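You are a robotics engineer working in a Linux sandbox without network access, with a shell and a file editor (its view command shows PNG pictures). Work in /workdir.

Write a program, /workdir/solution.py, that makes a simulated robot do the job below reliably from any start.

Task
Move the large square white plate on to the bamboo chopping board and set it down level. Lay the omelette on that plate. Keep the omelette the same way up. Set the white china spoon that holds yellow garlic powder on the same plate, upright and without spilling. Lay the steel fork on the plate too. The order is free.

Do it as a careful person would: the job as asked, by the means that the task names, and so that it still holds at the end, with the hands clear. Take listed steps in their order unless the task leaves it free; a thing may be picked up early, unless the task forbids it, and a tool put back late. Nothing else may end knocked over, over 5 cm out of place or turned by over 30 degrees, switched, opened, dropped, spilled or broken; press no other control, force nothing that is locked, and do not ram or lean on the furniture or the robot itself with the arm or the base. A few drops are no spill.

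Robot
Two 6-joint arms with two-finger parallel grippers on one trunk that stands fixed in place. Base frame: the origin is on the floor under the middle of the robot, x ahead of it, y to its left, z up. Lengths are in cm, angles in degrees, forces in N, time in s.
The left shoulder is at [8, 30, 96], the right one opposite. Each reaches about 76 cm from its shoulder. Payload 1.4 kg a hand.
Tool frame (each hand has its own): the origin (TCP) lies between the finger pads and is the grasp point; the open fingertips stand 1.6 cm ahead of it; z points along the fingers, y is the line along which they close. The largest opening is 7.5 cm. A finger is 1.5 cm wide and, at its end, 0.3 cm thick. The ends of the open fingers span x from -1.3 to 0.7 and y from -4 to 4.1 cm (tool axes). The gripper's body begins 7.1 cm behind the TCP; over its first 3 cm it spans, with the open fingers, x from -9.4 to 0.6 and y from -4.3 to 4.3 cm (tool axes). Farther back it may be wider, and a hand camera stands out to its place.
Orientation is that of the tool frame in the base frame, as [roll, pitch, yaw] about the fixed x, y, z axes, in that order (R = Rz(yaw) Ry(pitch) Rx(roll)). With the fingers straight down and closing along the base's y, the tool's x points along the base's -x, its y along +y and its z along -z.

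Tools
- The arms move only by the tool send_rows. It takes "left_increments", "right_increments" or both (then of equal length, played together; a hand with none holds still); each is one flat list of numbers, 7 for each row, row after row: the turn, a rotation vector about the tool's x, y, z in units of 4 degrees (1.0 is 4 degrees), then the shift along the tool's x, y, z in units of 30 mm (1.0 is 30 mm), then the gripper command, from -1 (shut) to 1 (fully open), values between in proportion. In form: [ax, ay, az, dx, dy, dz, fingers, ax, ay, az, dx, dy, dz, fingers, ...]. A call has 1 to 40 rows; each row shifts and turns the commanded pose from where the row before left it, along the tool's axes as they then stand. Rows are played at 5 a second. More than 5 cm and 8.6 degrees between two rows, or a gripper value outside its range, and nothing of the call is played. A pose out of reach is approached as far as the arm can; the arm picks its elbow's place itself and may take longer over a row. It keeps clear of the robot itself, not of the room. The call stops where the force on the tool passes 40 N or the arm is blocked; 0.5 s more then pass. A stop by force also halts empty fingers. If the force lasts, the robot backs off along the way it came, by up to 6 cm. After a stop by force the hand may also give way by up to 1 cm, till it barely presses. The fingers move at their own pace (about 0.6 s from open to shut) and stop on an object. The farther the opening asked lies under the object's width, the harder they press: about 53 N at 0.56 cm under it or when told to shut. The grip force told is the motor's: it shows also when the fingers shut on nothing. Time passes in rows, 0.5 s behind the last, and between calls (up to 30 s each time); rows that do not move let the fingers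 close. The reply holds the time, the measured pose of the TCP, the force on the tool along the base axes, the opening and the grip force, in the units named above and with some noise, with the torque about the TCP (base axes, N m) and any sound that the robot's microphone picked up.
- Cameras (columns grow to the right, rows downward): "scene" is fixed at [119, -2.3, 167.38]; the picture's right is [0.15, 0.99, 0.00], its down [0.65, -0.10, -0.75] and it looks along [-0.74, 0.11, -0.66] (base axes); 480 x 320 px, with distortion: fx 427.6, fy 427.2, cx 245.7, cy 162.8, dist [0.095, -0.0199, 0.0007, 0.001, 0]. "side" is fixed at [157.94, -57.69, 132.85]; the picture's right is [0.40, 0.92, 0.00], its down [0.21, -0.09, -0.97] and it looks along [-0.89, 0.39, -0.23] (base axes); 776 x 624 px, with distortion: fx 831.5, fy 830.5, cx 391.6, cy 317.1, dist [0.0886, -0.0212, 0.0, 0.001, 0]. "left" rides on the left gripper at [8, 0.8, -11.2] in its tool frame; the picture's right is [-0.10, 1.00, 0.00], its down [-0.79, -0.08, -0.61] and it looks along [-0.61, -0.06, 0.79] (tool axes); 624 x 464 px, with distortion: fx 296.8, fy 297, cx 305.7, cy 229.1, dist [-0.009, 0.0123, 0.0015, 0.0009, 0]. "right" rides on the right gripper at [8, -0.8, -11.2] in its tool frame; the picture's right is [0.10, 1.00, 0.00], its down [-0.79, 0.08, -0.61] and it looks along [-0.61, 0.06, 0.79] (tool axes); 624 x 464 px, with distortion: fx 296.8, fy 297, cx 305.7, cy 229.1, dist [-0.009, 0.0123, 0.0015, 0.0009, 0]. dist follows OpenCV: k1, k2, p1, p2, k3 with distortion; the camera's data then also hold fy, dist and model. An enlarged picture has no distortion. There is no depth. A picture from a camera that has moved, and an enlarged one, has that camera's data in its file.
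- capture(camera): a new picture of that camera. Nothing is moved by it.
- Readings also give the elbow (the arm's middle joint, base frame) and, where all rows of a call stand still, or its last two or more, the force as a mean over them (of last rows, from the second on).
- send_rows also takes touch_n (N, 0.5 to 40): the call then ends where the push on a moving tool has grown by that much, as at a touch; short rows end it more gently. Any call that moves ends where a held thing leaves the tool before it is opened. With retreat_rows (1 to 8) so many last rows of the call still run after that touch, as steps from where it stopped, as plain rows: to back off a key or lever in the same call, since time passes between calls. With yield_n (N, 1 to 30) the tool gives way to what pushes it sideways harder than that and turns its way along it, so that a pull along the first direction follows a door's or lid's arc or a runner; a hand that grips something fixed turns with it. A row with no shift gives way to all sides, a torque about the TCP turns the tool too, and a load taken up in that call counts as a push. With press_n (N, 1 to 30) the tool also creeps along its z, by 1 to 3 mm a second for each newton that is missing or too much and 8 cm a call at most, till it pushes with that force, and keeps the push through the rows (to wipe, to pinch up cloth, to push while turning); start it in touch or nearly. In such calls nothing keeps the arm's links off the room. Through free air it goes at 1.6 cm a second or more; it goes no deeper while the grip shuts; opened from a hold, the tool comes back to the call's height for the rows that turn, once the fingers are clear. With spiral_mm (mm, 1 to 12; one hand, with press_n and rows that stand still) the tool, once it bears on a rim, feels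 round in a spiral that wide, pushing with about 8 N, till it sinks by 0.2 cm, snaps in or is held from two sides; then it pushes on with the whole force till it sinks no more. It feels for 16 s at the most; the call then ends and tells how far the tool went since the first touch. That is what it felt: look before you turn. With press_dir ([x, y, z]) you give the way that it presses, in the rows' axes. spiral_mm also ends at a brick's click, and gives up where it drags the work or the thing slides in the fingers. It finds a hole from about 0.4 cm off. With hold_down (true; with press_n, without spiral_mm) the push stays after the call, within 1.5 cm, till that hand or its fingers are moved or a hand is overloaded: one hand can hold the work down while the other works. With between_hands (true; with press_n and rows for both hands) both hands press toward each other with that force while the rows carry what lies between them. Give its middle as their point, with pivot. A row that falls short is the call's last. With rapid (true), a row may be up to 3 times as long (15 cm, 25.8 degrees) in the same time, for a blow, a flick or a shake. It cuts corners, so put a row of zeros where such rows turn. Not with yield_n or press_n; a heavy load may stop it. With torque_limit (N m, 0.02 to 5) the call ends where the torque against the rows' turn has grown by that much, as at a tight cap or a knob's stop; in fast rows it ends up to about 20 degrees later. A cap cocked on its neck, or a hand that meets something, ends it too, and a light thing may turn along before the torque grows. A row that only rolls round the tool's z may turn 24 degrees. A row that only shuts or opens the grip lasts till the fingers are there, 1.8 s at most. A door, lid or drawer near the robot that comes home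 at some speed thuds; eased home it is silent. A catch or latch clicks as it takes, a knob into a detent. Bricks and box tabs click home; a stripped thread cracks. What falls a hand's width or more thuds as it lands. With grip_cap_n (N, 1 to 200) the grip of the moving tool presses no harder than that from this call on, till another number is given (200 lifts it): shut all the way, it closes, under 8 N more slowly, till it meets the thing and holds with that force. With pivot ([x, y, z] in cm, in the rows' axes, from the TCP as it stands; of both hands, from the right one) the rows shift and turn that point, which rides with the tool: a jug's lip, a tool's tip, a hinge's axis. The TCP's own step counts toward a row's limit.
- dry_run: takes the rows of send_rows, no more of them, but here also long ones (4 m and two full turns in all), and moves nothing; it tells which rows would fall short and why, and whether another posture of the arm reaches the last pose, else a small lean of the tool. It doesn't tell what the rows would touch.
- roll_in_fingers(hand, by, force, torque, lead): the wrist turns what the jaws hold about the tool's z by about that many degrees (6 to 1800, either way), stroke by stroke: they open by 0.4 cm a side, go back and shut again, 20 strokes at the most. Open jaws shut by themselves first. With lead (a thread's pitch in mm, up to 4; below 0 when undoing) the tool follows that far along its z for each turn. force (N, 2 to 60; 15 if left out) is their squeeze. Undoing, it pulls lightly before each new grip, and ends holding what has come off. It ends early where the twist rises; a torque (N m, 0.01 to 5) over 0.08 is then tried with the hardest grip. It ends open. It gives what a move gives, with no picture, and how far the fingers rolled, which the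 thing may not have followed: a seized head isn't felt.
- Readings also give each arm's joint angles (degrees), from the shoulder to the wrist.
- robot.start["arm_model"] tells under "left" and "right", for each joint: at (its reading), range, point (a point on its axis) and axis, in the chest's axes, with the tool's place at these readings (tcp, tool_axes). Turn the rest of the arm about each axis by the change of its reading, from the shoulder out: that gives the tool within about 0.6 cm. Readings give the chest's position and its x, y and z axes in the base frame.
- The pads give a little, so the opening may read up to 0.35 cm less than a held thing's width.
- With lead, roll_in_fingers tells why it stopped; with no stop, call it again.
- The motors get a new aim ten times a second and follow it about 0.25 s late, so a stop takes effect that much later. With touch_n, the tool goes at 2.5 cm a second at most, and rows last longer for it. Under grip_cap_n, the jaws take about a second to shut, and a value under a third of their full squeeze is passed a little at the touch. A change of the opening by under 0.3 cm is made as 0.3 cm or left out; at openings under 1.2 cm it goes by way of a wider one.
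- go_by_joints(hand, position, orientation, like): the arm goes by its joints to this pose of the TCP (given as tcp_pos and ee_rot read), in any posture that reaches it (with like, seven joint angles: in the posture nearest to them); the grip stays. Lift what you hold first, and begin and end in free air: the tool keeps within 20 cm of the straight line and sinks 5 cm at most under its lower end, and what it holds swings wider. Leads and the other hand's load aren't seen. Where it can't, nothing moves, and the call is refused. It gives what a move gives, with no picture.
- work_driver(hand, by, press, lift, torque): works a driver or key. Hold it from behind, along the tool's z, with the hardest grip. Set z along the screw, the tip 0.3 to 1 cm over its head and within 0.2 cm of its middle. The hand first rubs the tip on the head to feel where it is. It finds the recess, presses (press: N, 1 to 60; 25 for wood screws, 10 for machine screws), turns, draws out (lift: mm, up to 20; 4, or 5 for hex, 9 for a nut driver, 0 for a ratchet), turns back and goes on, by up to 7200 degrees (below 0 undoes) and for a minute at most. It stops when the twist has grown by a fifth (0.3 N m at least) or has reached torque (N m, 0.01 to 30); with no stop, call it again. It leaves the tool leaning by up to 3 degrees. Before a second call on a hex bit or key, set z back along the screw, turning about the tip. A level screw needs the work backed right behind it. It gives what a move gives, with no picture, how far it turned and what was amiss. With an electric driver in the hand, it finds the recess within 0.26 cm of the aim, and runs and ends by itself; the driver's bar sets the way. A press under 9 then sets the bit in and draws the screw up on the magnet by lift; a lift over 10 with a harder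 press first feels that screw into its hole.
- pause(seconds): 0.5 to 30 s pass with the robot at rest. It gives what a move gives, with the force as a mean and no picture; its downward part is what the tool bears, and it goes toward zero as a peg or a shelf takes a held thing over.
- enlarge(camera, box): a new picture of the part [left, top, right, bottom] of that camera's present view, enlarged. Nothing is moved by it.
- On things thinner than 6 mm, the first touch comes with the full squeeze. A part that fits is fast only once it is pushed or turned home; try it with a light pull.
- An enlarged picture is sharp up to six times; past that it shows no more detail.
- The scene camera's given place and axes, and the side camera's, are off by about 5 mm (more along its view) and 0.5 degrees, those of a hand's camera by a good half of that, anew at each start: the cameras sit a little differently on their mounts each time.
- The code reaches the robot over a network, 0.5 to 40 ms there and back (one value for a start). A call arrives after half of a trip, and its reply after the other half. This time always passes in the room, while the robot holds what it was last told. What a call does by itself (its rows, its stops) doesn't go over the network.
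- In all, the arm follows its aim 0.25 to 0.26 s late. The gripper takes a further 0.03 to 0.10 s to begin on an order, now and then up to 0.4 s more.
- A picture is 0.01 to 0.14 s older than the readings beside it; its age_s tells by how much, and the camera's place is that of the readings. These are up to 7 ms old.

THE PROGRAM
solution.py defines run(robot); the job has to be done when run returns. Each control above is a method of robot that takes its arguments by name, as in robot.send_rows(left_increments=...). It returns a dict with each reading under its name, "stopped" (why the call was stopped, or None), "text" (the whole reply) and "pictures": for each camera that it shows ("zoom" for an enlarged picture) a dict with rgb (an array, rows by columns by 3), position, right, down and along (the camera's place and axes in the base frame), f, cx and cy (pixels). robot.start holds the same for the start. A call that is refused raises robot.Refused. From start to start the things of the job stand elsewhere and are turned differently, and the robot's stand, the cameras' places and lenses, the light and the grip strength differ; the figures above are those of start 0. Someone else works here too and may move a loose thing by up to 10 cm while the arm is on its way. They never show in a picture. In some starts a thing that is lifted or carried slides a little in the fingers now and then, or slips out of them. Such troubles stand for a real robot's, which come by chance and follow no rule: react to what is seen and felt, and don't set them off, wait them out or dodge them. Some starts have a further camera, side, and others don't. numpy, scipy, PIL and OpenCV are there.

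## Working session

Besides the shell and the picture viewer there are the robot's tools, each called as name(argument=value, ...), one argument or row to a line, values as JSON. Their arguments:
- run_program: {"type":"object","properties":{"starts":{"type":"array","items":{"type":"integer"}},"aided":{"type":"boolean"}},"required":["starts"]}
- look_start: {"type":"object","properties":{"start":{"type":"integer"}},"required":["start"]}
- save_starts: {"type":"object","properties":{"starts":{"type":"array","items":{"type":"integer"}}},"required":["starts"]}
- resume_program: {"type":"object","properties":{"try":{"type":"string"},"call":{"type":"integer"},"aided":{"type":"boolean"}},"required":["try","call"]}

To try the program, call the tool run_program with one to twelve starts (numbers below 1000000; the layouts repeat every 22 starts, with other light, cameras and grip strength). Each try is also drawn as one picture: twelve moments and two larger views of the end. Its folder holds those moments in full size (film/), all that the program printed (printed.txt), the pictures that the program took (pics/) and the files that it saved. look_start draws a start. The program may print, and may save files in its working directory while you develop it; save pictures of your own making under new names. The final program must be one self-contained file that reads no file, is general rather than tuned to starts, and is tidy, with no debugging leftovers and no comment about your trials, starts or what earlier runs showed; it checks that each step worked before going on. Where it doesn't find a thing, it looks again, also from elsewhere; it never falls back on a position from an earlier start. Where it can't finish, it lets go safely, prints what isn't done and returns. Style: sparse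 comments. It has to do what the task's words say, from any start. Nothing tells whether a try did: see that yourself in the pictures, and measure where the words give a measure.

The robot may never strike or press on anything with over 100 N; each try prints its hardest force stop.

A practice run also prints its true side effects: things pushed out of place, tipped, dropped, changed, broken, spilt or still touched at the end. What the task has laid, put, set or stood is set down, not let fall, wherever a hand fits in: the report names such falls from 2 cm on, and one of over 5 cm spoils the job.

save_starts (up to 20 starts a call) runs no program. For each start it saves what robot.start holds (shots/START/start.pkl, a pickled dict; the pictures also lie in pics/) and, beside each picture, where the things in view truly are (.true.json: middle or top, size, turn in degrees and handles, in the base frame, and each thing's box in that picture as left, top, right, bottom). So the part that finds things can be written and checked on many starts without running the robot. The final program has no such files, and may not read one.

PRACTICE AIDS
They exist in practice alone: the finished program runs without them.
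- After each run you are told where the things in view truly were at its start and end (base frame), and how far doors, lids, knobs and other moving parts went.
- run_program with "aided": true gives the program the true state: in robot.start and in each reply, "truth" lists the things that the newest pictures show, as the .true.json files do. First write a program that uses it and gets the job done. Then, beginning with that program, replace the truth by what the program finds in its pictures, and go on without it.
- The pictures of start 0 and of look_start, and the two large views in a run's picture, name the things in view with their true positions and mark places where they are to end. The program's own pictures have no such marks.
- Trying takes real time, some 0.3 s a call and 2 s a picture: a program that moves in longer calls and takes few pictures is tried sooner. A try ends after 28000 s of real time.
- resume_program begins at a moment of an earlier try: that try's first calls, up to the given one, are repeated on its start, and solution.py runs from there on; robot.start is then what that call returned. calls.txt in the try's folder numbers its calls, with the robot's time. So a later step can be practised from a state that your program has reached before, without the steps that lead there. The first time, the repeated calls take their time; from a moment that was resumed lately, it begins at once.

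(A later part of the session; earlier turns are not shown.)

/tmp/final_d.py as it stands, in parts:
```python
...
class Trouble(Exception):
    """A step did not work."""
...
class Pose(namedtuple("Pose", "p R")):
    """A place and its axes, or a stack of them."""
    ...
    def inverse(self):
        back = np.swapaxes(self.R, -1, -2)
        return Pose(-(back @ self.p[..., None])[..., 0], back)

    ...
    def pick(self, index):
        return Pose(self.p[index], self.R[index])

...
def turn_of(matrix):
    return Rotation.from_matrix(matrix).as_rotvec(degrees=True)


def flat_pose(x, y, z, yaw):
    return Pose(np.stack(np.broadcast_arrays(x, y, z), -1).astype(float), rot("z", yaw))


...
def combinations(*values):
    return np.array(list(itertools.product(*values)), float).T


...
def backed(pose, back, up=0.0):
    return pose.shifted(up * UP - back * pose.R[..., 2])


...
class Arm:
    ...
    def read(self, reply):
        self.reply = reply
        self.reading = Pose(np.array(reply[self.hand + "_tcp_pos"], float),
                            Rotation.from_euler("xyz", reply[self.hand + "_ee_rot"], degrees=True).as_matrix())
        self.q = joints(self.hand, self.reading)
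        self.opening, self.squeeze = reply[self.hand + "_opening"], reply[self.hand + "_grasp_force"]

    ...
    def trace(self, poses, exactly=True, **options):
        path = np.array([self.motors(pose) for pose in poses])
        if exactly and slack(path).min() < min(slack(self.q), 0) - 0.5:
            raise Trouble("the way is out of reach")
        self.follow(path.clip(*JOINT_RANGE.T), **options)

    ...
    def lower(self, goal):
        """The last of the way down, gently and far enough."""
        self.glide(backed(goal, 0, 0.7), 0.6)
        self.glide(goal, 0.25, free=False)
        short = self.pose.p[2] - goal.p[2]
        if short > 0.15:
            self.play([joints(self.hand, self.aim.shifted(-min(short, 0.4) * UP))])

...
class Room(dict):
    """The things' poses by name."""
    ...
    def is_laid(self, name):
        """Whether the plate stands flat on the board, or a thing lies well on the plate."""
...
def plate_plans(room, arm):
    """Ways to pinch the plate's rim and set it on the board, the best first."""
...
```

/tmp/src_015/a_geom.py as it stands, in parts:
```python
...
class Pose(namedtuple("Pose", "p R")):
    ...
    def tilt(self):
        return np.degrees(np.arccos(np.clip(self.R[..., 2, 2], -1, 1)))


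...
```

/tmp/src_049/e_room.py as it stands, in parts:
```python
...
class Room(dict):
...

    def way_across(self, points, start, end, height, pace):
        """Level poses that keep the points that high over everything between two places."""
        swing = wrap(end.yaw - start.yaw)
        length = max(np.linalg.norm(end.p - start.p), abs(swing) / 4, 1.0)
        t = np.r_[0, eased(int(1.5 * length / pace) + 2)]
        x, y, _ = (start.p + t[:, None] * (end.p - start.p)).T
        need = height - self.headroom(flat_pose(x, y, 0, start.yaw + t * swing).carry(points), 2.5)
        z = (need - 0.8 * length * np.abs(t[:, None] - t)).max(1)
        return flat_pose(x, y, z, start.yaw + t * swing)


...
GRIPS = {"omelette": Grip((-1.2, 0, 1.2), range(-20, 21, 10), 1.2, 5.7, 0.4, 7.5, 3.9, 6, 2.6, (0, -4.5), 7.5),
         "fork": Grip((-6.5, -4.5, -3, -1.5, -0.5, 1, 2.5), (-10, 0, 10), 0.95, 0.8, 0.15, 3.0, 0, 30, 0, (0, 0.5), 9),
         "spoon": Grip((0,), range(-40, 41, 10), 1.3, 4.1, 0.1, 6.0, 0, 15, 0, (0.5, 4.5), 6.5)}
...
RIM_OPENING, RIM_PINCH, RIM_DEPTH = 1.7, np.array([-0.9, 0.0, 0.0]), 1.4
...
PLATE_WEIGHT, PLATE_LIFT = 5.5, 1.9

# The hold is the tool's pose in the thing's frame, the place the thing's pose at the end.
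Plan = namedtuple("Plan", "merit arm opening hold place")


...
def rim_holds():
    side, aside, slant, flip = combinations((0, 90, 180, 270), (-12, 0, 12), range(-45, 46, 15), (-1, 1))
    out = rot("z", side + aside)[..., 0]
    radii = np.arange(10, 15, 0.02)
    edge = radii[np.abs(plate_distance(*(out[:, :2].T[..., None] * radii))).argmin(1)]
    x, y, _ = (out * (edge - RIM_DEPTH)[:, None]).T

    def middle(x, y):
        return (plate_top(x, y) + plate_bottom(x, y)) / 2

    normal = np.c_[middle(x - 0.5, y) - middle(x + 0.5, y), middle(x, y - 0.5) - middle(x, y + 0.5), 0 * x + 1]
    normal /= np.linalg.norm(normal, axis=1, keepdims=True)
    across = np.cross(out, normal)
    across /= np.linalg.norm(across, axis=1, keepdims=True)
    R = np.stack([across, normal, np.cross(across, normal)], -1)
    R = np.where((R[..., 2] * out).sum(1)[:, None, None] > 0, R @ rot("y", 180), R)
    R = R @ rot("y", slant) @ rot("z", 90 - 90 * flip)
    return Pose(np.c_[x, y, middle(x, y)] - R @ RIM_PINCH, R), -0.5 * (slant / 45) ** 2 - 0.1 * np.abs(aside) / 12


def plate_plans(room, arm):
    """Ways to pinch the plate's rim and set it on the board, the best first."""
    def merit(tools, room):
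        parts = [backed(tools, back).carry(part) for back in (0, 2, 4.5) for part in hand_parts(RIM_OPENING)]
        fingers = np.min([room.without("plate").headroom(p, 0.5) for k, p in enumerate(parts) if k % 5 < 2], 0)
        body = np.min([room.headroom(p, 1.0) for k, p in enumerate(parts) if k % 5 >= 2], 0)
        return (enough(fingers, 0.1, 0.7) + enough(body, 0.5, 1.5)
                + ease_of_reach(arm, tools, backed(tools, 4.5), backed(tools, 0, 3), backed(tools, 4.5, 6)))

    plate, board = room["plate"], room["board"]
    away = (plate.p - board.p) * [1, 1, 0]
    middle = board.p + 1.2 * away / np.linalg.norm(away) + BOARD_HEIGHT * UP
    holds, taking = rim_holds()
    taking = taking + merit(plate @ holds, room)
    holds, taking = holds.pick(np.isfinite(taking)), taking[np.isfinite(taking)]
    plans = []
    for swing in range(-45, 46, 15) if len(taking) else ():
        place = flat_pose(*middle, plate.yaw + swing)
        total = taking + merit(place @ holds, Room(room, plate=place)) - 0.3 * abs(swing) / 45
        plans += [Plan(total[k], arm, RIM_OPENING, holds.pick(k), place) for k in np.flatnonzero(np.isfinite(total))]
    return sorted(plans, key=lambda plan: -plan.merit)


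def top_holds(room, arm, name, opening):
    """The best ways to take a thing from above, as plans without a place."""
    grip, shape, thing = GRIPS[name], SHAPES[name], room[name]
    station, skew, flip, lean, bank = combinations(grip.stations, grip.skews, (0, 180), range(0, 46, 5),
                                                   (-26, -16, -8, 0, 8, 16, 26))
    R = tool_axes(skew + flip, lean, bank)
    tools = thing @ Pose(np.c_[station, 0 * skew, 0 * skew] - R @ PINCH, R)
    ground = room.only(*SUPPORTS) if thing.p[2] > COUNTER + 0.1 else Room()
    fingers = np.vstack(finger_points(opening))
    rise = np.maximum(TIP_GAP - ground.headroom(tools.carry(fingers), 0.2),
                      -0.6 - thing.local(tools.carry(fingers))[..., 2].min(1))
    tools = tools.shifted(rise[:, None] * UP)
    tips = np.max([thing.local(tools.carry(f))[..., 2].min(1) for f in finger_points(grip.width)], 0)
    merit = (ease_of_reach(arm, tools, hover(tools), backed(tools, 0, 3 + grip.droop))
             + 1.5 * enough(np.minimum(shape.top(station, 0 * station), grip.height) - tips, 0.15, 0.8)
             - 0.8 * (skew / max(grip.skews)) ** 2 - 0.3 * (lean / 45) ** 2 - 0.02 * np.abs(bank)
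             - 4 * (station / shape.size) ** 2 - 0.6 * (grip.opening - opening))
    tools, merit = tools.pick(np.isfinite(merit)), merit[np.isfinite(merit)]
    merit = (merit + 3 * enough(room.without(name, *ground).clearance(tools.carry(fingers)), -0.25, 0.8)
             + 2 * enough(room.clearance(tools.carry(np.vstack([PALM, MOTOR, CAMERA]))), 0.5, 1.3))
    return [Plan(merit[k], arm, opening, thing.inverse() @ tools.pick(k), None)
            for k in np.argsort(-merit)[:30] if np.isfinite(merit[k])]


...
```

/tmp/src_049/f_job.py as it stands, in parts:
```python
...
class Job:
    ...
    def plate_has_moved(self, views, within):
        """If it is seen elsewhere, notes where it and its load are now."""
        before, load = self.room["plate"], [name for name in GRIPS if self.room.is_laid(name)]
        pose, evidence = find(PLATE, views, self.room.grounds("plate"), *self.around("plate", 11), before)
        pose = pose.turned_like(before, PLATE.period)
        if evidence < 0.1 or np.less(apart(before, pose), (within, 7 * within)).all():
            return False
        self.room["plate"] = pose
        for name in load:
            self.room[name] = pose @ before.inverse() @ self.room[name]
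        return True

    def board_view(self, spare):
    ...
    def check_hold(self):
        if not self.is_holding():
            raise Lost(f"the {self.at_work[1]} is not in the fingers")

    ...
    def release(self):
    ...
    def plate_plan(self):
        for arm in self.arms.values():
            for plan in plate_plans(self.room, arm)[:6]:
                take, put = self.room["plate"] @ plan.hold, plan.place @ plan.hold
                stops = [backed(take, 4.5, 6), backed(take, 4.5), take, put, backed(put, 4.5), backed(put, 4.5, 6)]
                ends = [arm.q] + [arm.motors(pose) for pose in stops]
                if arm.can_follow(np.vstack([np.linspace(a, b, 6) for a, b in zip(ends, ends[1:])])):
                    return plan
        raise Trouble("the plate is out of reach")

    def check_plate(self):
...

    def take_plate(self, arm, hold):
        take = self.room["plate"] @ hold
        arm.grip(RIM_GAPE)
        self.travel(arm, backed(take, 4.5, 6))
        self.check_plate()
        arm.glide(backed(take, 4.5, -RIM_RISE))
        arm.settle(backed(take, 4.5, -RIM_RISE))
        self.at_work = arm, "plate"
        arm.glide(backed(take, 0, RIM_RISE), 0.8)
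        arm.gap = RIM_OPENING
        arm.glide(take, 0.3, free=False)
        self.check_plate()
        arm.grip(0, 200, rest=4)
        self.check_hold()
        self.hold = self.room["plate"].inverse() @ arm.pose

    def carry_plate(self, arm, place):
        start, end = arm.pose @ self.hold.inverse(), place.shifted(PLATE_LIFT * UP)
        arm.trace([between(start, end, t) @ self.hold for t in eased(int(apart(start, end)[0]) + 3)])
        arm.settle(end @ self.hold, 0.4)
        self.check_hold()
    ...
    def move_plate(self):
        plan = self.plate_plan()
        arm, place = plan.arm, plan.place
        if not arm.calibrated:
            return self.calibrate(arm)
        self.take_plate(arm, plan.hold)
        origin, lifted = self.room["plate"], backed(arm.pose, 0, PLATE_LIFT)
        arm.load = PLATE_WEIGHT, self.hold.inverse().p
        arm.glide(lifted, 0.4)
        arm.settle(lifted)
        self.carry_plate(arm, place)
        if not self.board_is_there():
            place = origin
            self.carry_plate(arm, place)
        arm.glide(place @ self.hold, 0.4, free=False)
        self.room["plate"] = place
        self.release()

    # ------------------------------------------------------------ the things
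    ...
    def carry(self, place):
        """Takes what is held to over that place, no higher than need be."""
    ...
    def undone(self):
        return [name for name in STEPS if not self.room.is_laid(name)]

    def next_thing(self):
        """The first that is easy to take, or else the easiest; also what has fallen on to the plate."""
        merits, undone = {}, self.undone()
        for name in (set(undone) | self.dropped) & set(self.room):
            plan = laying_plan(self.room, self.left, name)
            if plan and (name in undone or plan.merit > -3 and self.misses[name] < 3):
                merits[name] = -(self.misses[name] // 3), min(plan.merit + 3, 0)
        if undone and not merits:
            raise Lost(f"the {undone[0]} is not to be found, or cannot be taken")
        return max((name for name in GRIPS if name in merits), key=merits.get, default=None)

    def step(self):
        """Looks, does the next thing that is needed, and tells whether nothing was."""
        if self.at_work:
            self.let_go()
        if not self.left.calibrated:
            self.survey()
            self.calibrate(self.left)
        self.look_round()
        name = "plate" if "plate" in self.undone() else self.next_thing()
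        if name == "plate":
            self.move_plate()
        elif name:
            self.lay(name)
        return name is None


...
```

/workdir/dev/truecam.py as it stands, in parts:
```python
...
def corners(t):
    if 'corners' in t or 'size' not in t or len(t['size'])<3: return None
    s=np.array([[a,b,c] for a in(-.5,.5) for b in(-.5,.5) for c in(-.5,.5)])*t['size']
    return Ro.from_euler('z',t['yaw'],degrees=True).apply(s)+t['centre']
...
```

```bash
cd /workdir; cp /tmp/final_d.py solution.py; cat dev/sp4.py; cat dev/inject.py; cat dev/tp.py | head -60; sed -n 80,200p src/b_shapes.py
```

```text
import sys,glob,pickle,re,time
def load(d):
    g={}; exec(''.join(open(f).read() for f in sorted(glob.glob(d+'/[a-z]_*.py'))),g); return g
import numpy as np
V=[load('/tmp/src_040'),load('/workdir/src')]
class R: pass
start=pickle.load(open('/workdir/shots/516/start.pkl','rb'))
seen={}
for d in sorted(glob.glob('/workdir/runs/0[1-4]*/views.pkl'),reverse=True):
    run=d.split('/')[-2]; lay=int(run.split('start')[1])%22
    if seen.get(lay,0)>=(4 if lay in(3,4) else 1) or run[:3] in('040',): continue
    t=open(d.replace('views.pkl','trace.txt')).read()
    if 'DROP' in t: continue
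    F=pickle.load(open(d,'rb'))['finds']; out=[]
    try: x=np.array(re.search(r'calibrate left \[([^\]]*)\]',t)[1].split(),float); assert len(x)==17
    except Exception: continue
    for name in sys.argv[1:]:
        f=[f for f in F if f['name']==name and len(f['ids'])==2 and not f['held'] and f['room']['plate'][0][1]>f['room']['board'][0][1]-5 and (name=='omelette' or f['room'].get({'spoon':'fork','fork':'omelette'}[name],[[0,0,0]])[0][2]>92)]
        if not f: break
        line=f'{run:13} L{lay:<2} {name[:4]}'
        for g in V:
            r=R(); r.start=start; arm=g['Arm'](r,'left'); arm.errors.x=x
            room=g['Room']({k:g['Pose'](*v) for k,v in f[0]['room'].items()}); t0=time.time()
            v=g['laying_plan'](room,arm,name)
            line+=' | '+(f"m={v.merit:5.2f} o={v.opening:.1f} lean={np.degrees(np.arcsin(-v.hold.R[2,0])):2.0f} bank={np.degrees(np.arcsin(v.hold.R[2,1])):2.0f} yaw={v.hold.yaw:4.0f} x={v.hold.p[0]:4.1f}" if v else 'none')
        out.append(line)
    else:
        seen[lay]=seen.get(lay,0)+1; print('\n'.join(out),flush=True)
import zlib
_trace=Arm.trace
def trace(self,poses,**o):
    job=DEV['job']
    if 'rng' not in DEV:
        DEV['rng']=np.random.default_rng(zlib.crc32(DEV['robot'].start['pictures']['scene']['rgb'].tobytes())); DEV['left']=dict(DROPS)
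        for k,v in DROPS.items(): DEV['left'][k]=int(v)+(DEV['rng'].random()<v%1)
    name=job.at_work and job.at_work[1]
    import sys as _s
    if job.hold and DEV['left'].get(name,0)>0 and _s._getframe(1).f_code.co_name in('carry','carry_plate') and len(poses)>8:
        DEV['left']=dict(DEV['left']); DEV['left'][name]-=1
        k=int(len(poses)*DEV['rng'].uniform(*WHEN))+1
        _trace(self,poses[:k],rest=0,**o)
        gap=self.gap; self.gap=min(7.5,max(self.opening,GRIPS[name].width if name in GRIPS else 1.5)+1.0); self.play([],4); self.gap=gap
        if name!='plate': self.play([],4)
        else: self.gap=RIM_OPENING
        t={x:y for x,y in DEV['robot'].truth.items() if name in x}
        print(f"#{DEV['robot'].n} DROP !! {name} {k}/{len(poses)}",[(v['centre'],v.get('yaw'),v.get('tilt')) for v in t.values()][:1])
        self.aim,self.bias=self.reading,np.zeros(6)
        raise Stopped('left the tool')
    return _trace(self,poses,**o)
Arm.trace=trace
import pickle,time
np.set_printoptions(precision=2,suppress=True,linewidth=200)
def truth_poses(things):
    t={x['name']:x for x in things}; o={}
    if 'bamboo chopping board' in t: b=t['bamboo chopping board']; o['board']=flat_pose(*b['centre'][:2],b['foot_top_z'][0],b['yaw'])
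    if 'square dinner plate' in t: b=t['square dinner plate']; o['plate']=flat_pose(*b['centre'][:2],b['foot_top_z'][0],b['yaw'])
    if 'fork' in t: b=t['fork']; o['fork']=flat_pose(*b['centre'][:2],b['foot_top_z'][0],b['yaw'])
    if 'china garlic spoon' in t: b=t['china garlic spoon']; o['spoon']=flat_pose(*b['centre'][:2],b['foot_top_z'][0],b['yaw'])@flat_pose(1.8,0,0,0)
    if 'omelette' in t:
        b=t['omelette']; c=np.array(b['corners']); d=c[0]-c[2]; o['omelette']=flat_pose(*b['centre'][:2],b['top_z']-2.3,np.degrees(np.arctan2(d[1],d[0])))
    return o
def dump_view(v):
    return dict(f=v.f,centre=v.centre,p=v.pose.p,R=v.pose.R,rgb=v.rgb.round().astype(np.uint8),free=v.free>0.99,cast=v.cast,plate=v.plate and tuple(v.plate))
def load_view(d):
    v=View.__new__(View); v.f=d['f']; v.centre=d['centre']; v.pose=v.given=Pose(d['p'],d['R']); v.rgb=d['rgb'].astype(np.float32); v.free=d['free'].astype(np.float32)
    v.grey=v.rgb.mean(2); v.yellow=yellowness(v.rgb); v.cast=d['cast']; v.plate=d.get('plate') and Pose(*d['plate']); return v
class Logged:
    def __init__(self,robot):
        self.r=robot; self.start=robot.start; self.Refused=robot.Refused; self.log=[]; self.n=0; self.truth={}; self.note(robot.start)
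    def note(self,r):
        for t in r.get('truth') or []:
            o=self.truth.get(t['name']); self.truth[t['name']]=t
            if o and t['name'] in('square dinner plate','fork','china garlic spoon','omelette','bamboo chopping board','kitchen scale') and (o['centre'],o.get('tilt'),o.get('yaw'))!=(t['centre'],t.get('tilt'),t.get('yaw')):
                print('      TRUE #%d'%self.n,t['name'],t['centre'],'yaw',t.get('yaw'),'tilt',t.get('tilt'))
    def __getattr__(self,name):
        f=getattr(self.r,name)
        def call(**k):
            r=f(**k); self.n+=1; self.note(r)
            self.log.append((name,k,{a:b for a,b in r.items() if a not in('pictures','truth')}))
            t=r.get('text','')
            if name=='send_rows' and (r.get('stopped') or 'short' in t or 'reach' in t): print('   #%d'%self.n,r.get('stopped'),'|',' '.join(l for l in t.split('\n') if not l.startswith(('left_','right_','chest','time')))[:400])
            return r
        return call
    def save(self): pickle.dump(self.log,open('calls.pkl','wb'))
    normals = np.stack([distance(*(points + d).T) - distance(*(points - d).T) for d in np.eye(2) * 0.05], 1)
    normals /= np.linalg.norm(normals, axis=1, keepdims=True)
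    return points - normals * distance(*points.T)[:, None], normals


def patch(distance, height, feature, weight, low, high, step, along=np.isfinite):
    """Marks where the distance from the shape lies between low and high."""
    axis = np.arange(-round(18 / step), round(18 / step) + 1) * step
    x, y = combinations(axis, axis)
    keep = (distance(x, y) > low) & (distance(x, y) < high) & along(x)
    return [(a, b, float(height(a, b)), feature, weight / keep.sum()) for a, b in zip(x[keep], y[keep])]


def contour(distance, height, weight, step, along=np.isfinite):
    """Marks along the outline; their feature is the direction across the edge."""
    marks = [(x, y, float(height(x, y)), np.degrees(np.arctan2(n[1], n[0])))
             for (x, y), n in zip(*outline(distance, step)) if along(x)]
    return [mark + (weight / len(marks),) for mark in marks]


def underside(distance, bottom, step):
    axis = np.arange(-round(18 / step), round(18 / step) + 1) * step
    x, y = combinations(axis, axis)
    x, y = np.vstack([outline(distance, step)[0], np.c_[x, y][distance(x, y) < 0]]).T
    return np.c_[x, y, bottom(x, y)]


def level(z):
    return lambda x, y: np.full(np.shape(x), z)


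def spoon_top(x, y):
    return np.interp(x, HANDLE_X, HANDLE_Z)


def spoon_bottom(x, y):
    return np.clip(1.1 + 1.2 * oval_distance(x, y, SPOON_BOWL), 0, spoon_top(x, y) - 0.4)


def fork_top(x, y):
    return np.interp(x, FORK_X, FORK_Z)


def powder_distance(x, y):
    return oval_distance(x, y, SPOON_POWDER)


# A mark is (x, y, z, what is to be seen there, weight); the weights' sizes add up to one.
Shape = namedtuple("Shape", "name distance top feet marks period step stride size sure contrast",
                   defaults=[None] * 6 + [0.05])

SCALE = Shape("scale", scale_distance, level(SCALE_HEIGHT), underside(scale_distance, level(0.0), 6))
BOARD = Shape("board", board_distance, level(BOARD_HEIGHT), underside(board_distance, level(0.0), 6),
              patch(board_distance, level(1.0), "yellow", 0.15, -20, -3, 3.0)
              + patch(board_distance, level(1.0), "yellow", 0.35, -1.7, 0, 1.5)
              + patch(board_distance, level(1.0), "yellow", -0.5, 0.5, 2.2, 1.5),
              period=180, step=0.6, stride=3, size=18.3, sure=0.65)
PLATE = Shape("plate", plate_distance, plate_top, underside(plate_distance, plate_bottom, 2.3),
              contour(plate_distance, level(PLATE_HEIGHT - 0.15), 1.0, 0.6),
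              period=90, step=0.25, stride=3, size=13.9, sure=0.4)
OMELETTE = Shape("omelette", omelette_distance, level(2.3),
                 underside(omelette_distance, lambda x, y: np.maximum(0.6 + 0.6 * omelette_distance(x, y), 0), 1.0),
                 patch(omelette_distance, level(1.2), "yellow", 0.35, -1.0, 0, 0.5)
                 + patch(omelette_distance, level(1.2), "toasted", 0.3, -9, -0.7, 0.8)
                 + patch(omelette_distance, level(1.2), "yellow", -0.35, 0.1, 1.1, 0.5),
                 period=180, step=0.3, stride=4, size=5.8, sure=0.4)
SPOON = Shape("spoon", spoon_distance, spoon_top, underside(spoon_distance, spoon_bottom, 0.8),
              patch(powder_distance, level(1.1), "yellow", 0.25, -9, 0, 0.4)
              + patch(powder_distance, level(1.1), "toasted", -0.1, -9, -0.5, 0.6)
              + patch(powder_distance, level(1.1), "yellow", -0.25, 0.1, 0.7, 0.4)
              + contour(spoon_distance, spoon_top, 0.15, 0.4, lambda x: x > -2.3)
              + contour(spoon_distance, spoon_top, 0.25, 0.3, lambda x: x <= -2.3),
              period=360, step=0.2, stride=4, size=6.4, sure=0.5)
FORK = Shape("fork", fork_distance, fork_top, underside(fork_distance, lambda x, y: fork_top(x, y) - 0.13, 0.8),
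             patch(fork_distance, fork_top, "glinting", 0.15, -9, 0, 0.45, lambda x: x < 6)
             + patch(fork_distance, fork_top, "glinting", 0.18, -9, 0, 0.45, lambda x: x > 6)
             + patch(fork_distance, fork_top, "glinting", -0.07, 0.45, 1.1, 0.6, lambda x: x < 0)
             + patch(fork_distance, fork_top, "glinting", -0.12, 0.4, 1.6, 0.6, lambda x: abs(x) > 10)
             + contour(fork_distance, fork_top, 0.32, 0.5, lambda x: abs(x) < 9.2)
             + contour(fork_distance, fork_top, 0.16, 0.15, lambda x: x < -9.2),
             period=360, step=0.2, stride=2, size=9.8, sure=0.42, contrast=0.2)
SHAPES = {shape.name: shape for shape in (SCALE, BOARD, PLATE, OMELETTE, SPOON, FORK)}
BOARD_OUTLINE = outline(board_distance, 0.6)
```

```bash
cd /workdir; cat src/a_geom.py
```

```text
"""Moves the plate on to the chopping board and lays omelette, garlic spoon and fork on it.

Lengths are in cm and angles in degrees. The board is the measure of everything: the scene
camera finds it, and each arm is calibrated on it with its own camera.
"""
import contextlib
import itertools
from collections import Counter, namedtuple

import cv2
import numpy as np
from scipy import ndimage
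from scipy.optimize import least_squares
from scipy.spatial.transform import Rotation


class Trouble(Exception):
    """A step did not work."""


# ---------------------------------------------------------------- geometry

UP = np.array([0.0, 0.0, 1.0])


class Pose(namedtuple("Pose", "p R")):
    """A place and its axes, or a stack of them."""

    def carry(self, points):
        return points @ np.swapaxes(self.R, -1, -2) + (self.p if self.p.ndim == 1 else self.p[:, None])

    def local(self, points):
        return (points - self.p) @ self.R

    def __matmul__(self, other):
        return Pose(self.p + (self.R @ other.p[..., None])[..., 0], self.R @ other.R)

    def inverse(self):
        back = np.swapaxes(self.R, -1, -2)
        return Pose(-(back @ self.p[..., None])[..., 0], back)

    def shifted(self, by):
        return Pose(self.p + by, self.R)

    def pick(self, index):
        return Pose(self.p[index], self.R[index])

    @property
    def yaw(self):
        return np.degrees(np.arctan2(self.R[..., 1, 0], self.R[..., 0, 0]))

    def turned_like(self, other, period):
        """The same, for a thing that looks alike every period degrees."""
        return Pose(self.p, self.R @ rot("z", period * round((other.yaw - self.yaw) / period)))


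def rot(axis, degrees):
    a = np.radians(np.asarray(degrees, float))
    i = "xyz".index(axis)
    j, k = (i + 1) % 3, (i + 2) % 3
    m = np.zeros(a.shape + (3, 3))
    m[..., i, i] = 1
    m[..., j, j] = m[..., k, k] = np.cos(a)
    m[..., k, j], m[..., j, k] = np.sin(a), -np.sin(a)
    return m


def turn(vector):
    return Rotation.from_rotvec(vector, degrees=True).as_matrix()


def turn_of(matrix):
    return Rotation.from_matrix(matrix).as_rotvec(degrees=True)


def flat_pose(x, y, z, yaw):
    return Pose(np.stack(np.broadcast_arrays(x, y, z), -1).astype(float), rot("z", yaw))


def wrap(angle, period=360):
    return (angle + period / 2) % period - period / 2


def combinations(*values):
    return np.array(list(itertools.product(*values)), float).T


def tool_axes(heading, lean, bank=0.0):
    """Fingers down, leant towards the heading, and banked about it."""
    return rot("z", heading) @ rot("x", bank) @ rot("y", 180 - np.asarray(lean, float))


# ---------------------------------------------------------------- the arms' build

MOUNT = {"left": np.array([6.0, 30.0, 96.0]), "right": np.array([6.0, -30.0, 96.0])}
LINKS = np.array([26.4, 25.22, 7.4])
SHOULDER, ELBOW_SET = 2.0, 13.76
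WRIST_TO_TCP = np.array([4.4, 0.0, 16.62])
JOINT_RANGE = np.array([[-140, 140], [-88, 118], [20, 175], [-88, 88], [-88, 88], [-118, 118]])
FULL_OPENING = 7.5


def skeleton(hand, q):
    """Shoulder, elbow and the two wrist joints."""
    a = np.radians(np.cumsum([q[1], q[2] - ELBOW_SET, q[3] + ELBOW_SET]))
    steps = np.vstack([[SHOULDER, 0, 0], LINKS[:, None] * np.c_[np.sin(a), 0 * a, np.cos(a)]])
    return MOUNT[hand] + np.cumsum(steps, 0) @ rot("z", q[0]).T


def forward(hand, q):
    R = rot("z", q[0]) @ rot("y", q[1] + q[2] + q[3]) @ rot("x", q[4]) @ rot("z", q[5])
    return Pose(skeleton(hand, q)[-1] + R @ WRIST_TO_TCP, R)


def joints(hand, pose):
    w = pose.p - pose.R @ WRIST_TO_TCP - MOUNT[hand]
    swing = np.degrees(np.arctan2(w[..., 1], w[..., 0]))
    m = rot("z", -swing) @ pose.R
    pitch = np.arctan2(m[..., 0, 2], m[..., 2, 2]) % (2 * np.pi)
    upper, fore, wrist = LINKS
    r = np.hypot(w[..., 0], w[..., 1]) - SHOULDER - wrist * np.sin(pitch)
    z = w[..., 2] - wrist * np.cos(pitch)
    bend = np.arccos(np.clip((r * r + z * z - upper ** 2 - fore ** 2) / (2 * upper * fore), -1, 1))
    shoulder = np.degrees(np.arctan2(r, z) - np.arctan2(fore * np.sin(bend), upper + fore * np.cos(bend)))
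    elbow = np.degrees(bend) + ELBOW_SET
    side = -np.degrees(np.arcsin(np.clip(m[..., 1, 2], -1, 1)))
    roll = np.degrees(np.arctan2(m[..., 1, 0], m[..., 1, 1]))
    return np.stack([swing, shoulder, elbow, np.degrees(pitch) - shoulder - elbow, side, roll], -1)


def slack(q):
    return np.minimum(q - JOINT_RANGE[:, 0], JOINT_RANGE[:, 1] - q).min(-1)


def finger_points(opening):
    """Points on the two fingers, in the tool frame."""
    sections = [(1.6, -0.6, 0.28), (0.8, -1.3, 0.4), (0, -2.0, 0.52), (-0.8, -2.7, 0.65), (-1.6, -3.4, 0.8),
                (-3, -4.7, 1.35), (-4.5, -6.2, 2.0), (-6, -9.4, 2.5), (-7.5, -9.4, 2.5)]
    one = np.array([(x, opening / 2 + y, z) for z, back, thick in sections
                    for x in np.linspace(back, 0.65, 4) for y in (0, thick)])
    return [one, one * [1, -1, 1]]


def box_points(x, y, z):
    return combinations(x, y, z).T


PALM = box_points(np.linspace(-9.4, 0.6, 5), np.linspace(-4.3, 4.3, 5), (-7.1, -10.1))
MOTOR = box_points((-7.3, -4.4, -1.5), (-2.9, 0, 2.9), (-10, -15, -20))
CAMERA = box_points((-1.3, 1.3), (-2, 0, 2), (-1.3, 1.3)) @ rot("y", 37.6) + [8.7, 0, -12.2]


def hand_parts(opening):
    return finger_points(opening) + [PALM, MOTOR, CAMERA]
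```

```bash
cd /workdir; cat > dev/pp1.py <<'E'
import sys,glob,pickle,re,time
exec(''.join(open(f).read() for f in sorted(glob.glob((sys.argv[1] if len(sys.argv)>1 else 'src')+'/[a-z]_*.py'))))
class R: pass
r=R(); r.start=pickle.load(open('/workdir/shots/535/start.pkl','rb'))
arms=[Arm(r,h) for h in('left','right')]
def mk(bx,by,dx,dy,yaw,load):
    room=Room(board=flat_pose(bx,by,90,0),scale=flat_pose(bx+1,by-25,90,0))
    P=room['plate']=flat_pose(bx+dx,by+dy,91.8,yaw)
    for n,(x,y,z,a) in dict(omelette=(-0.8,-4.3,1.05,-25),fork=(0.3,0.5,1.3,158),spoon=(1.5,4.5,1.0,157)).items():
        if n in load: room[n]=P@flat_pose(x,y,z,a)
    return room
if __name__=='__main__':
  for load in ((),('omelette',),('omelette','fork'),('omelette','fork','spoon')):
    print(load)
    for bx,by in((49,13),(54,18),(54,3)):
        line=''
        for dx,dy,yaw in ((3.2,-6.3,12),(0,-9,0),(0,8,0),(8,0,20),(-8,0,-20),(6,6,0),(-6,6,30),(-6,-6,-30),(9,-4,10)):
            room=mk(bx,by,dx,dy,yaw,load)
            m=[plate_plans(room,a) for a in arms]
            line+=' | '+'/'.join(f'{p[0].merit:4.1f}' if p else '  - ' for p in m)
        print(bx,by,line)
E
python3 dev/pp1.py; grep -n "plate" /tmp/r535.txt | head -20
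```

```text
()
49 13  | -1.1/  -  | -0.2/-0.2 | -1.1/-0.2 | -0.3/  -  | -1.2/-0.8 | -0.8/  -  | -0.4/-0.3 | -1.3/-0.8 | -0.8/  - 
54 18  |   - /  -  | -0.2/-0.2 | -0.9/-0.5 | -0.3/  -  | -1.5/-0.8 | -1.4/  -  | -0.4/-0.3 | -1.1/-0.7 | -0.9/  - 
54 3  | -0.9/  -  | -0.2/-0.2 | -0.2/-0.2 | -0.2/  -  | -0.2/-0.4 | -0.7/  -  | -0.2/-0.3 | -0.3/-0.5 | -0.2/  - 
('omelette',)
49 13  | -1.1/  -  | -0.2/-0.2 | -1.1/-0.2 | -0.3/  -  | -1.8/-1.4 | -0.8/  -  | -0.4/-0.3 | -1.3/-0.8 | -0.8/  - 
54 18  |   - /  -  | -0.2/-0.2 | -0.9/-0.5 | -0.3/  -  | -1.5/-1.4 | -1.4/  -  | -0.4/-0.3 | -1.1/-0.8 | -0.9/  - 
54 3  | -0.9/  -  | -0.2/-0.2 | -0.2/-0.2 | -0.2/  -  | -0.2/-0.5 | -0.7/  -  | -0.2/-0.3 | -0.3/-0.5 | -0.2/  - 
('omelette', 'fork')
49 13  | -1.1/  -  | -0.2/-0.2 | -1.1/-0.2 | -0.3/  -  | -1.8/  -  | -1.8/  -  | -0.4/-0.3 | -1.8/  -  | -0.8/  - 
54 18  |   - /  -  | -0.2/-0.2 | -0.9/-0.5 | -0.3/  -  | -1.5/  -  | -2.5/  -  | -0.5/-0.3 | -1.1/  -  | -0.9/  - 
54 3  | -0.9/  -  | -0.2/-0.2 | -0.2/-0.2 | -0.2/  -  | -0.8/  -  | -1.6/  -  | -0.2/-0.3 | -0.4/-1.7 | -0.2/  - 
('omelette', 'fork', 'spoon')
49 13  | -1.1/  -  | -0.2/-0.2 | -1.1/-0.2 | -0.3/  -  | -1.8/  -  | -1.8/  -  | -0.6/-0.3 | -1.8/  -  | -0.8/  - 
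54 18  |   - /  -  | -0.2/-0.2 | -0.9/-0.5 | -0.3/  -  | -1.5/  -  | -2.5/  -  | -0.6/-0.3 | -1.1/  -  | -0.9/  - 
54 3  | -0.9/  -  | -0.2/-0.2 | -0.2/-0.2 | -0.2/  -  | -0.8/  -  | -1.6/  -  | -0.6/-0.3 | -0.4/-1.7 | -0.2/  - 
5:#5 find plate 1v (49.75 -11.25 91.80 y-2) score 0.20
26:#29 find plate 1v (49.85 -10.65 91.80 y-0) score 0.43
43:#37 plate_plan . -> plan m=-0.17 lean=0 bank=78 hold=(-10.96 0.90 2.12 y90) place=(48.97 12.74 91.75 y-0)
47:#41 find plate 1v (49.85 -10.65 91.80 y-0) score 0.41
48:#41 plate_has_moved . . 0.80 -> False
54:#48 find plate 1v (49.85 -10.65 91.80 y-0) score 0.32
55:#48 plate_has_moved . . 0.80 -> False
66:#61 move_plate .
69:#64 find plate 1v (49.47 12.24 91.80 y-0) score 0.64
110:#86 find plate 2v (49.57 12.14 91.80 y-0) score 0.38
111:#86 plate_has_moved . . 1.50 -> False
124:#95 find plate 1v (49.47 12.24 91.80 y-0) score 0.63
```

```bash
cd /workdir; python3 - <<'E'
import glob,re,numpy as np
n=0
for f in sorted(glob.glob('runs/*/trace.txt')):
    t=open(f).read().split('\n'); last={}
    if not any('TRUE' in l for l in t): continue
    n+=1
    for i,l in enumerate(t):
        m=re.match(r'\s+TRUE #(\d+) (.*?) \[(.*?)\] yaw (\S+) tilt (\S+)',l)
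        if not m: continue
        name=m[2]; p=np.array(eval(m[3]))
        if name in('square dinner plate','bamboo chopping board','kitchen scale'):
            ctx=' '.join(x for x in t[max(0,i-3):i] if x.startswith('#'))
            done=any('move_plate' in x for x in t[:i])
            if name!='square dinner plate' or done:
                if name not in last or np.linalg.norm(p-last[name])>1.0:
                    print(f[5:-10],m[1],name,last.get(name),p,m[4],m[5])
        last[name]=p
print(n)
E
grep -l "plate_has_moved.*True\|has been moved" runs/*/trace.txt | wc -l;  grep -h -B1 "plate_has_moved.*True" runs/*/trace.txt | head -40
```

```text
013_start1 132 square dinner plate [54.1  1.5 93. ] [54.4 -6.4 93. ] -107.0 0
013_start1 165 square dinner plate [54.3 -6.4 94.4] [53.9  1.4 94.7] -93.0 1
013_start1 168 square dinner plate [53.9  1.4 94.7] [53.8  1.8 93.6] -92.0 1
018_start1 78 square dinner plate None [ 55.1 -22.   93.1] -90.0 0
018_start1 79 square dinner plate [ 55.1 -22.   93.1] [ 54.9 -22.   94.8] -90.0 1
018_start1 80 square dinner plate [ 54.9 -22.   94.8] [54.1  1.5 95.3] -90.0 0
018_start1 82 square dinner plate [54.1  1.5 95.3] [54.2  1.6 93.1] -90.0 1
018_start61 56 square dinner plate [55.1 -1.3 94.7] [54.5 -1.1 93.1] -91.0 0
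018_start61 75 square dinner plate [54.5 -1.1 93.1] [54.4 -1.  94.4] -91.0 1
018_start61 77 square dinner plate [54.5 -1.  94.9] [54.1 16.8 93.9] -93.0 3
018_start61 80 square dinner plate [54.2 16.8 94.8] [54.5 16.9 93.4] -93.0 0
018_start62 55 square dinner plate [50.2 -6.3 94.5] [49.5 -6.3 93.1] -90.0 0
018_start62 75 square dinner plate [49.5 -6.3 93.1] [49.5 -6.1 94.1] -90.0 1
018_start62 77 square dinner plate [49.5 -6.1 94.9] [48.9 11.9 94.7] -86.0 1
018_start62 80 square dinner plate [49.4 12.1 94.9] [49.5 11.7 93.2] -87.0 0
018_start62 83 square dinner plate [49.2 11.7 93. ] [48.2 11.5 93. ] -87.0 0
018_start63 55 square dinner plate [50.  -7.2 94.5] [49.2 -7.2 93.1] -89.0 0
018_start63 73 square dinner plate [49.2 -7.2 93.1] [49.3 -7.2 94.1] -89.0 1
018_start63 75 square dinner plate [49.2 -6.9 95. ] [48.6 11.7 94.5] -89.0 1
018_start63 78 square dinner plate [49.1 12.  94.8] [49.5 11.8 93.1] -88.0 0
018_start63 81 square dinner plate [49.4 11.8 93. ] [47.9 11.7 93. ] -87.0 0
018_start64 75 square dinner plate None [ 50.8 -12.1  95. ] -90.0 0
018_start64 76 square dinner plate [ 50.8 -12.1  95. ] [49.7 11.3 95.1] -88.0 1
018_start64 79 square dinner plate [49.7 11.2 94.7] [49.7 11.3 93.1] -89.0 0
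025_start265 66 square dinner plate [ 55.9 -22.3  93.1] [ 58.3 -22.8  93.1] -89.0 0
025_start265 117 square dinner plate [ 58.4 -22.8  93.1] [ 59.4 -23.   97.2] -91.0 3
025_start265 118 square dinner plate [ 59.4 -23.   97.2] [ 58.6 -23.3  93.8] -91.0 2
025_start265 120 square dinner plate [ 58.7 -23.1  94.5] [54.1  1.2 94.5] -93.0 1
025_start265 122 square dinner plate [54.1  1.2 94.5] [54.2  1.1 93.1] -93.0 1
027_start67 71 square dinner plate [ 56.9 -22.6  93.8] [ 57.1 -22.2  95.4] -87.0 5
027_start67 74 square dinner plate [ 57.1 -22.7  95.4] [54.6  1.4 93.3] -88.0 2
027_start67 78 square dinner plate [54.6  1.5 94.3] [54.6  1.5 93.1] -88.0 0
032_start219 76 square dinner plate None [ 50. -17.  95.] -90.0 0
032_start219 77 square dinner plate [ 50. -17.  95.] [49.2  6.5 95.7] -89.0 1
032_start219 80 square dinner plate [49.2  6.5 95.2] [49.3  6.8 93.4] -89.0 0
032_start307 76 square dinner plate None [ 50.  -17.2  95.2] -90.0 0
032_start307 77 square dinner plate [ 50.  -17.2  95.2] [49.1  6.2 95.6] -91.0 0
032_start307 80 square dinner plate [49.   6.1 95.3] [49.1  6.2 93.5] -91.0 1
032_start309 78 square dinner plate None [ 54.9 -22.1  95. ] -90.0 0
032_start309 79 square dinner plate [ 54.9 -22.1  95. ] [54.   1.7 95.3] -91.0 1
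032_start309 82 square dinner plate [54.   1.7 95. ] [54.1  1.9 93.2] -91.0 0
032_start311 80 square dinner plate None [55.  -7.  94.6] -90.0 0
032_start311 82 square dinner plate [55.  -7.  94.8] [53.9 16.3 96. ] -89.0 1
032_start311 85 square dinner plate [53.9 16.4 95.1] [53.9 16.3 93.4] -89.0 1
041_start61 56 square dinner plate [55.2 -1.  94.7] [54.5 -1.  93.1] -90.0 0
041_start61 76 square dinner plate [54.5 -1.  93.1] [54.4 -0.9 94.4] -90.0 1
041_start61 78 square dinner plate [54.5 -0.9 95. ] [54.4 16.8 95.2] -90.0 0
041_start61 80 square dinner plate [54.4 16.8 95.2] [54.4 16.9 93.2] -90.0 1
041_start64 75 square dinner plate None [ 50.  -12.2  95. ] -90.0 0
041_start64 76 square dinner plate [ 50.  -12.2  95. ] [49.4 11.3 95.3] -90.0 1
041_start64 79 square dinner plate [49.3 11.3 94.9] [49.4 11.4 93.2] -91.0 0
140
14
```

```bash
cd /workdir; cat > dev/pp2.py <<'E'
import sys
exec(open('dev/pp1.py').read().split("if __name__")[0])
load=('omelette','fork') if len(sys.argv)<3 else sys.argv[2].split(',')
tot=bad=0
for bx,by in((49,13),(54,18),(54,3)):
    print('board',bx,by,' rows dx -9..9, cols dy -10..8, blocks yaw -25,-12,0,12,25')
    for dx in range(-9,10,3):
        line=''
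        for yaw in(-25,-12,0,12,25):
            for dy in range(-10,9,2):
                room=mk(bx,by,dx,dy,yaw,load)
                if np.hypot(dx,dy+1.2)>10.3: line+=' '; continue
                if room.is_laid('plate'): line+='o'; continue
                p=plate_plans(room,arms[0]); c='L'
                if not p: p=plate_plans(room,arms[1]); c='R'
                tot+=1; bad+=not p
                line+='-' if not p else c if p[0].merit>-1.5 else c.lower()
            line+='  |'
        print(f'{dx:3}',line,flush=True)
print(bad,tot)
E
time timeout 570 python3 dev/pp2.py src
```

```text
board 49 13  rows dx -9..9, cols dy -10..8, blocks yaw -25,-12,0,12,25
 -9   rllll     |  RLLll     |  LLLLL     |  LLLLL     |  LLLLL     |
 -6  l-loooLL   | LRLoooll   | LLLoooLL   | LLLoooLL   | lLLoooLL   |
 -3 LLLLoooRRr  |LLLLoooLLl  |LLLLoooLLL  |LLLLoooLLL  |LLLLoooLLL  |
  0 LLLLoooLLL  |LLLLoooLLl  |LLLLoooLLL  |LLLLoooLLL  |LLLLoooLLL  |
  3 ---loooLLL  |LLLLooollL  |RrLLoooLLl  |LLLLoooLLl  |--LLoooLLL  |
  6  --loooLL   | --LooolL   | -LLoooLl   | -LLoooLL   | -LLoooLL   |
  9   -lllL     |  -LLLL     |  LLLLL     |  LLLLL     |  LLLLL     |
board 54 18  rows dx -9..9, cols dy -10..8, blocks yaw -25,-12,0,12,25
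 -9   lLLLL     |  lllll     |  llLLL     |  LLLLL     |  LLLLL     |
 -6  lLLoooLL   | llloooll   | LLloooLl   | LlLoooLL   | LLLoooLL   |
 -3 LLlLoooLLL  |LLLLoooLLL  |LLLloooLLL  |LLLLoooLLL  |LLLLoooLLL  |
  0 LLLLoooLLL  |LLLLoooLLL  |LLLLoooLLL  |LLLLoooLLL  |LLLLoooLLL  |
  3 ----oooLLL  |LLLlooollL  |ll-LoooLLl  |LL-LoooLLl  |---LoooLLL  |
  6  ---oooLL   | ---ooolL   | --LoooLl   | --LoooLL   | --LoooLL   |
  9   ---lL     |  --lll     |  -LLLL     |  -LLLL     |  -LLLL     |
board 54 3  rows dx -9..9, cols dy -10..8, blocks yaw -25,-12,0,12,25
 -9   LLLLL     |  LLLLL     |  LLLLL     |  LLLLL     |  LLLLL     |
 -6  LLLoooLL   | LLLoooLL   | LLLoooLL   | LLLoooLL   | LLLoooLL   |
 -3 LLLLoooLLL  |LLLLoooLLL  |LLLLoooLLL  |LLLLoooLLL  |LLLLoooLLL  |
  0 LLLLoooLLL  |LLLLoooLLL  |LLLLoooLLL  |LLLLoooLLL  |LLLLoooLLL  |
  3 ---loooLLL  |LLLLoooLLL  |RrLLoooLLl  |LLLLoooLLL  |--LLoooLLL  |
  6  --loooLL   | --LoooLL   | -LLoooLl   | -LLoooLL   | -LLoooLL   |
  9   -lLLL     |  -LLLL     |  LLLLL     |  LLLLL     |  LLLLL     |
58 615
real	1m16.784s
user	1m16.473s
sys	0m0.259s
```

```bash
cd /workdir; rm -rf /tmp/try1; cp -r src /tmp/try1; python3 - <<'E'
p='/tmp/try1/e_room.py'; s=open(p).read()
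s=s.replace("side, aside, slant, flip = combinations((0, 90, 180, 270), (-12, 0, 12), range(-45, 46, 15), (-1, 1))","side, aside, slant, flip = combinations((0, 90, 180, 270), (-36, -24, -12, 0, 12, 24, 36, 45), range(-45, 46, 15), (-1, 1))")
s=s.replace("- 0.1 * np.abs(aside) / 12","- 0.1 * (aside / 12) ** 2")
open(p,'w').write(s)
E
time timeout 570 python3 dev/pp2.py /tmp/try1
```

```text
board 49 13  rows dx -9..9, cols dy -10..8, blocks yaw -25,-12,0,12,25
 -9   lllll     |  lLLLL     |  LLLLL     |  LLLLL     |  LLLLL     |
 -6  llloooLL   | LlLoooll   | LLLoooLL   | LLLoooLL   | lLLoooLL   |
 -3 LLLLooolll  |LLLLoooLLL  |LLLLoooLLL  |LLLLoooLLL  |LLLLoooLLL  |
  0 LLLLoooLLL  |LLLLoooLLl  |LLLLoooLLL  |LLLLoooLLL  |LLLLoooLLL  |
  3 lllloooLLL  |LLLLooollL  |llLLoooLLl  |LLLLoooLLl  |--LLoooLLL  |
  6  -lloooLL   | -lLoooLL   | -LLoooLL   | -LLoooLL   | -LLoooLL   |
  9   llllL     |  lLLLL     |  LLLLL     |  LLLLL     |  LLLLL     |
board 54 18  rows dx -9..9, cols dy -10..8, blocks yaw -25,-12,0,12,25
 -9   lLLLL     |  llLll     |  LLLLL     |  LLLLL     |  LLLLL     |
 -6  lLLoooLL   | llloooll   | LLloooLL   | LlLoooLL   | LLLoooLL   |
 -3 LLLLoooLLL  |LLLLoooLLL  |LLLLoooLLL  |LLLLoooLLL  |LLLLoooLLL  |
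  0 LLLLoooLLL  |LLLLoooLLL  |LLLLoooLLL  |LLLLoooLLL  |LLLLoooLLL  |
  3 lllloooLLL  |LLLlooollL  |ll-LoooLLl  |LL-LoooLLl  |---LoooLLL  |
  6  -lloooLL   | --looolL   | --LoooLl   | --LoooLL   | --LoooLL   |
  9   llllL     |  -lLLL     |  -LLLL     |  -LLLL     |  -LLLL     |
board 54 3  rows dx -9..9, cols dy -10..8, blocks yaw -25,-12,0,12,25
 -9   LLLLL     |  LLLLL     |  LLLLL     |  LLLLL     |  LLLLL     |
 -6  LLLoooLL   | LLLoooLL   | LLLoooLL   | LLLoooLL   | LLLoooLL   |
 -3 LLLLoooLLL  |LLLLoooLLL  |LLLLoooLLL  |LLLLoooLLL  |LLLLoooLLL  |
  0 LLLLoooLLL  |LLLLoooLLL  |LLLLoooLLL  |LLLLoooLLL  |LLLLoooLLL  |
  3 lllLoooLLL  |LLLLoooLLL  |llLLoooLLl  |LLLLoooLLL  |--LLoooLLL  |
  6  -lLoooLL   | -LLoooLL   | -LLoooLL   | -LLoooLL   | -LLoooLL   |
  9   lLLLL     |  LLLLL     |  LLLLL     |  LLLLL     |  LLLLL     |
32 615
real	2m13.341s
user	2m12.992s
sys	0m0.286s
```

```bash
cd /workdir; python3 - <<'E'
p='src/e_room.py'; s=open(p).read()
def rep(a,b):
    global s
    assert s.count(a)==1,a
    s=s.replace(a,b)
rep('''# The hold is the tool's pose in the thing's frame, the place the thing's pose at the end.
Plan = namedtuple("Plan", "merit arm opening hold place")
''','''# The hold is the tool's pose in the thing's frame, the place the thing's pose at the end. The tilt makes the hand
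# steeper while it takes hold, to keep its body off the board.
Plan = namedtuple("Plan", "merit arm opening hold place tilt", defaults=[None] * 2)
''')
rep('''    side, aside, slant, flip = combinations((0, 90, 180, 270), (-12, 0, 12), range(-45, 46, 15), (-1, 1))
''','''    side, aside, slant, flip, steep = combinations((0, 90, 180, 270), range(-36, 37, 12), range(-45, 46, 15),
                                                   (-1, 1), (0, 6, 12))
''')
rep('''    return Pose(np.c_[x, y, middle(x, y)] - R @ RIM_PINCH, R), -0.5 * (slant / 45) ** 2 - 0.1 * np.abs(aside) / 12
''','''    tilt, tips = rot("x", steep * flip), np.array([0, 0, 1.6])
    return (Pose(np.c_[x, y, middle(x, y)] - R @ RIM_PINCH, R), Pose(tips - tilt @ tips, tilt),
            -0.5 * (slant / 45) ** 2 - 0.1 * (aside / 12) ** 2 - steep / 6)
''')
rep('''    holds, taking = rim_holds()
    taking = taking + merit(plate @ holds, room)
    holds, taking = holds.pick(np.isfinite(taking)), taking[np.isfinite(taking)]
''','''    holds, tilts, taking = rim_holds()
    taking = taking + merit(plate @ holds @ tilts, room)
    good = np.isfinite(taking)
    holds, tilts, taking = holds.pick(good), tilts.pick(good), taking[good]
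''')
rep('''        total = taking + merit(place @ holds, Room(room, plate=place)) - 0.3 * abs(swing) / 45
        plans += [Plan(total[k], arm, RIM_OPENING, holds.pick(k), place) for k in np.flatnonzero(np.isfinite(total))]
''','''        total = taking + merit(place @ holds, room.with_plate_at(place)) - 0.3 * abs(swing) / 45
        plans += [Plan(total[k], arm, RIM_OPENING, holds.pick(k), place, tilts.pick(k))
                  for k in np.flatnonzero(np.isfinite(total))]
''')
rep('''    def way_across(self''','''    def with_plate_at(self, place):
        """The room once the plate has been moved, with all that lies on it."""
        move = place @ self["plate"].inverse()
        return Room(self, plate=place, **{name: move @ self[name] for name in GRIPS if self.is_laid(name)})

    def way_across(self''')
rep("Plan(merit[k], arm, opening, thing.inverse() @ tools.pick(k), None)","Plan(merit[k], arm, opening, thing.inverse() @ tools.pick(k))")
open(p,'w').write(s)

p='src/f_job.py'; s=open(p).read()
rep('''        before, load = self.room["plate"], [name for name in GRIPS if self.room.is_laid(name)]
''','''        before = self.room["plate"]
''')
rep('''        self.room["plate"] = pose
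        for name in load:
            self.room[name] = pose @ before.inverse() @ self.room[name]
        return True
''','''        self.room = self.room.with_plate_at(pose)
        return True
''')
rep('''                take, put = self.room["plate"] @ plan.hold, plan.place @ plan.hold
''','''                take, put = self.room["plate"] @ plan.hold @ plan.tilt, plan.place @ plan.hold
''')
rep('''        raise Trouble("the plate is out of reach")
''','''        return None
''')
rep('''    def take_plate(self, arm, hold):
        take = self.room["plate"] @ hold
''','''    def take_plate(self, arm, plan):
        take = self.room["plate"] @ plan.hold @ plan.tilt
''')
rep('''        self.hold = self.room["plate"].inverse() @ arm.pose

''','''        self.hold = self.room["plate"].inverse() @ arm.pose @ plan.tilt.inverse()

''')
rep('''        self.check_hold()
        self.room["plate"] = end

    def move_plate(self):
        plan = self.plate_plan()
        arm, place = plan.arm, plan.place
''','''        self.check_hold()
        self.room = self.room.with_plate_at(end)

    def move_plate(self, plan):
        arm, place = plan.arm, plan.place
''')
rep('''        self.take_plate(arm, plan.hold)
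        origin, lifted = self.room["plate"], backed(arm.pose, 0, PLATE_LIFT)
''','''        self.take_plate(arm, plan)
        origin = self.room["plate"]
        lifted = backed(origin @ self.hold, 0, PLATE_LIFT)
''')
rep('''        self.room["plate"] = place
        self.release()
''','''        self.room = self.room.with_plate_at(place)
        self.release()
''')
rep('''        for name in (set(undone) | self.dropped) & set(self.room):
''','''        for name in (set(undone) | self.dropped) & set(self.room) & set(GRIPS):
''')
rep('''        name = "plate" if "plate" in self.undone() else self.next_thing()
        if name == "plate":
            self.move_plate()
        elif name:
''','''        plan = "plate" in self.undone() and self.plate_plan()
        name = "plate" if plan else self.next_thing()
        if plan:
            self.move_plate(plan)
        elif name:
''')
open(p,'w').write(s)
E
cat > /tmp/chk_tilt.py <<'E'
import sys; sys.argv=['x','src']
exec(open('dev/pp1.py').read().split("if __name__")[0])
H,T,m=rim_holds(); A=H.carry(PALM)[...,2].min(1); B=(H@T).carry(PALM)[...,2].min(1); print(len(m),(B-A).min(),(B-A).max())
t=time.time(); room=mk(49,13,1,-25,0,()); p=plate_plans(room,arms[0]); print(time.time()-t,p[0].merit,p[0].hold.p,turn_of(p[0].tilt.R))
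E
python3 /tmp/chk_tilt.py
```

```text
1176 0.0 2.0099405010418634
0.38985705375671387 -0.1708207113928879 [-10.96         0.9          2.11740194] [0. 0. 0.]
```

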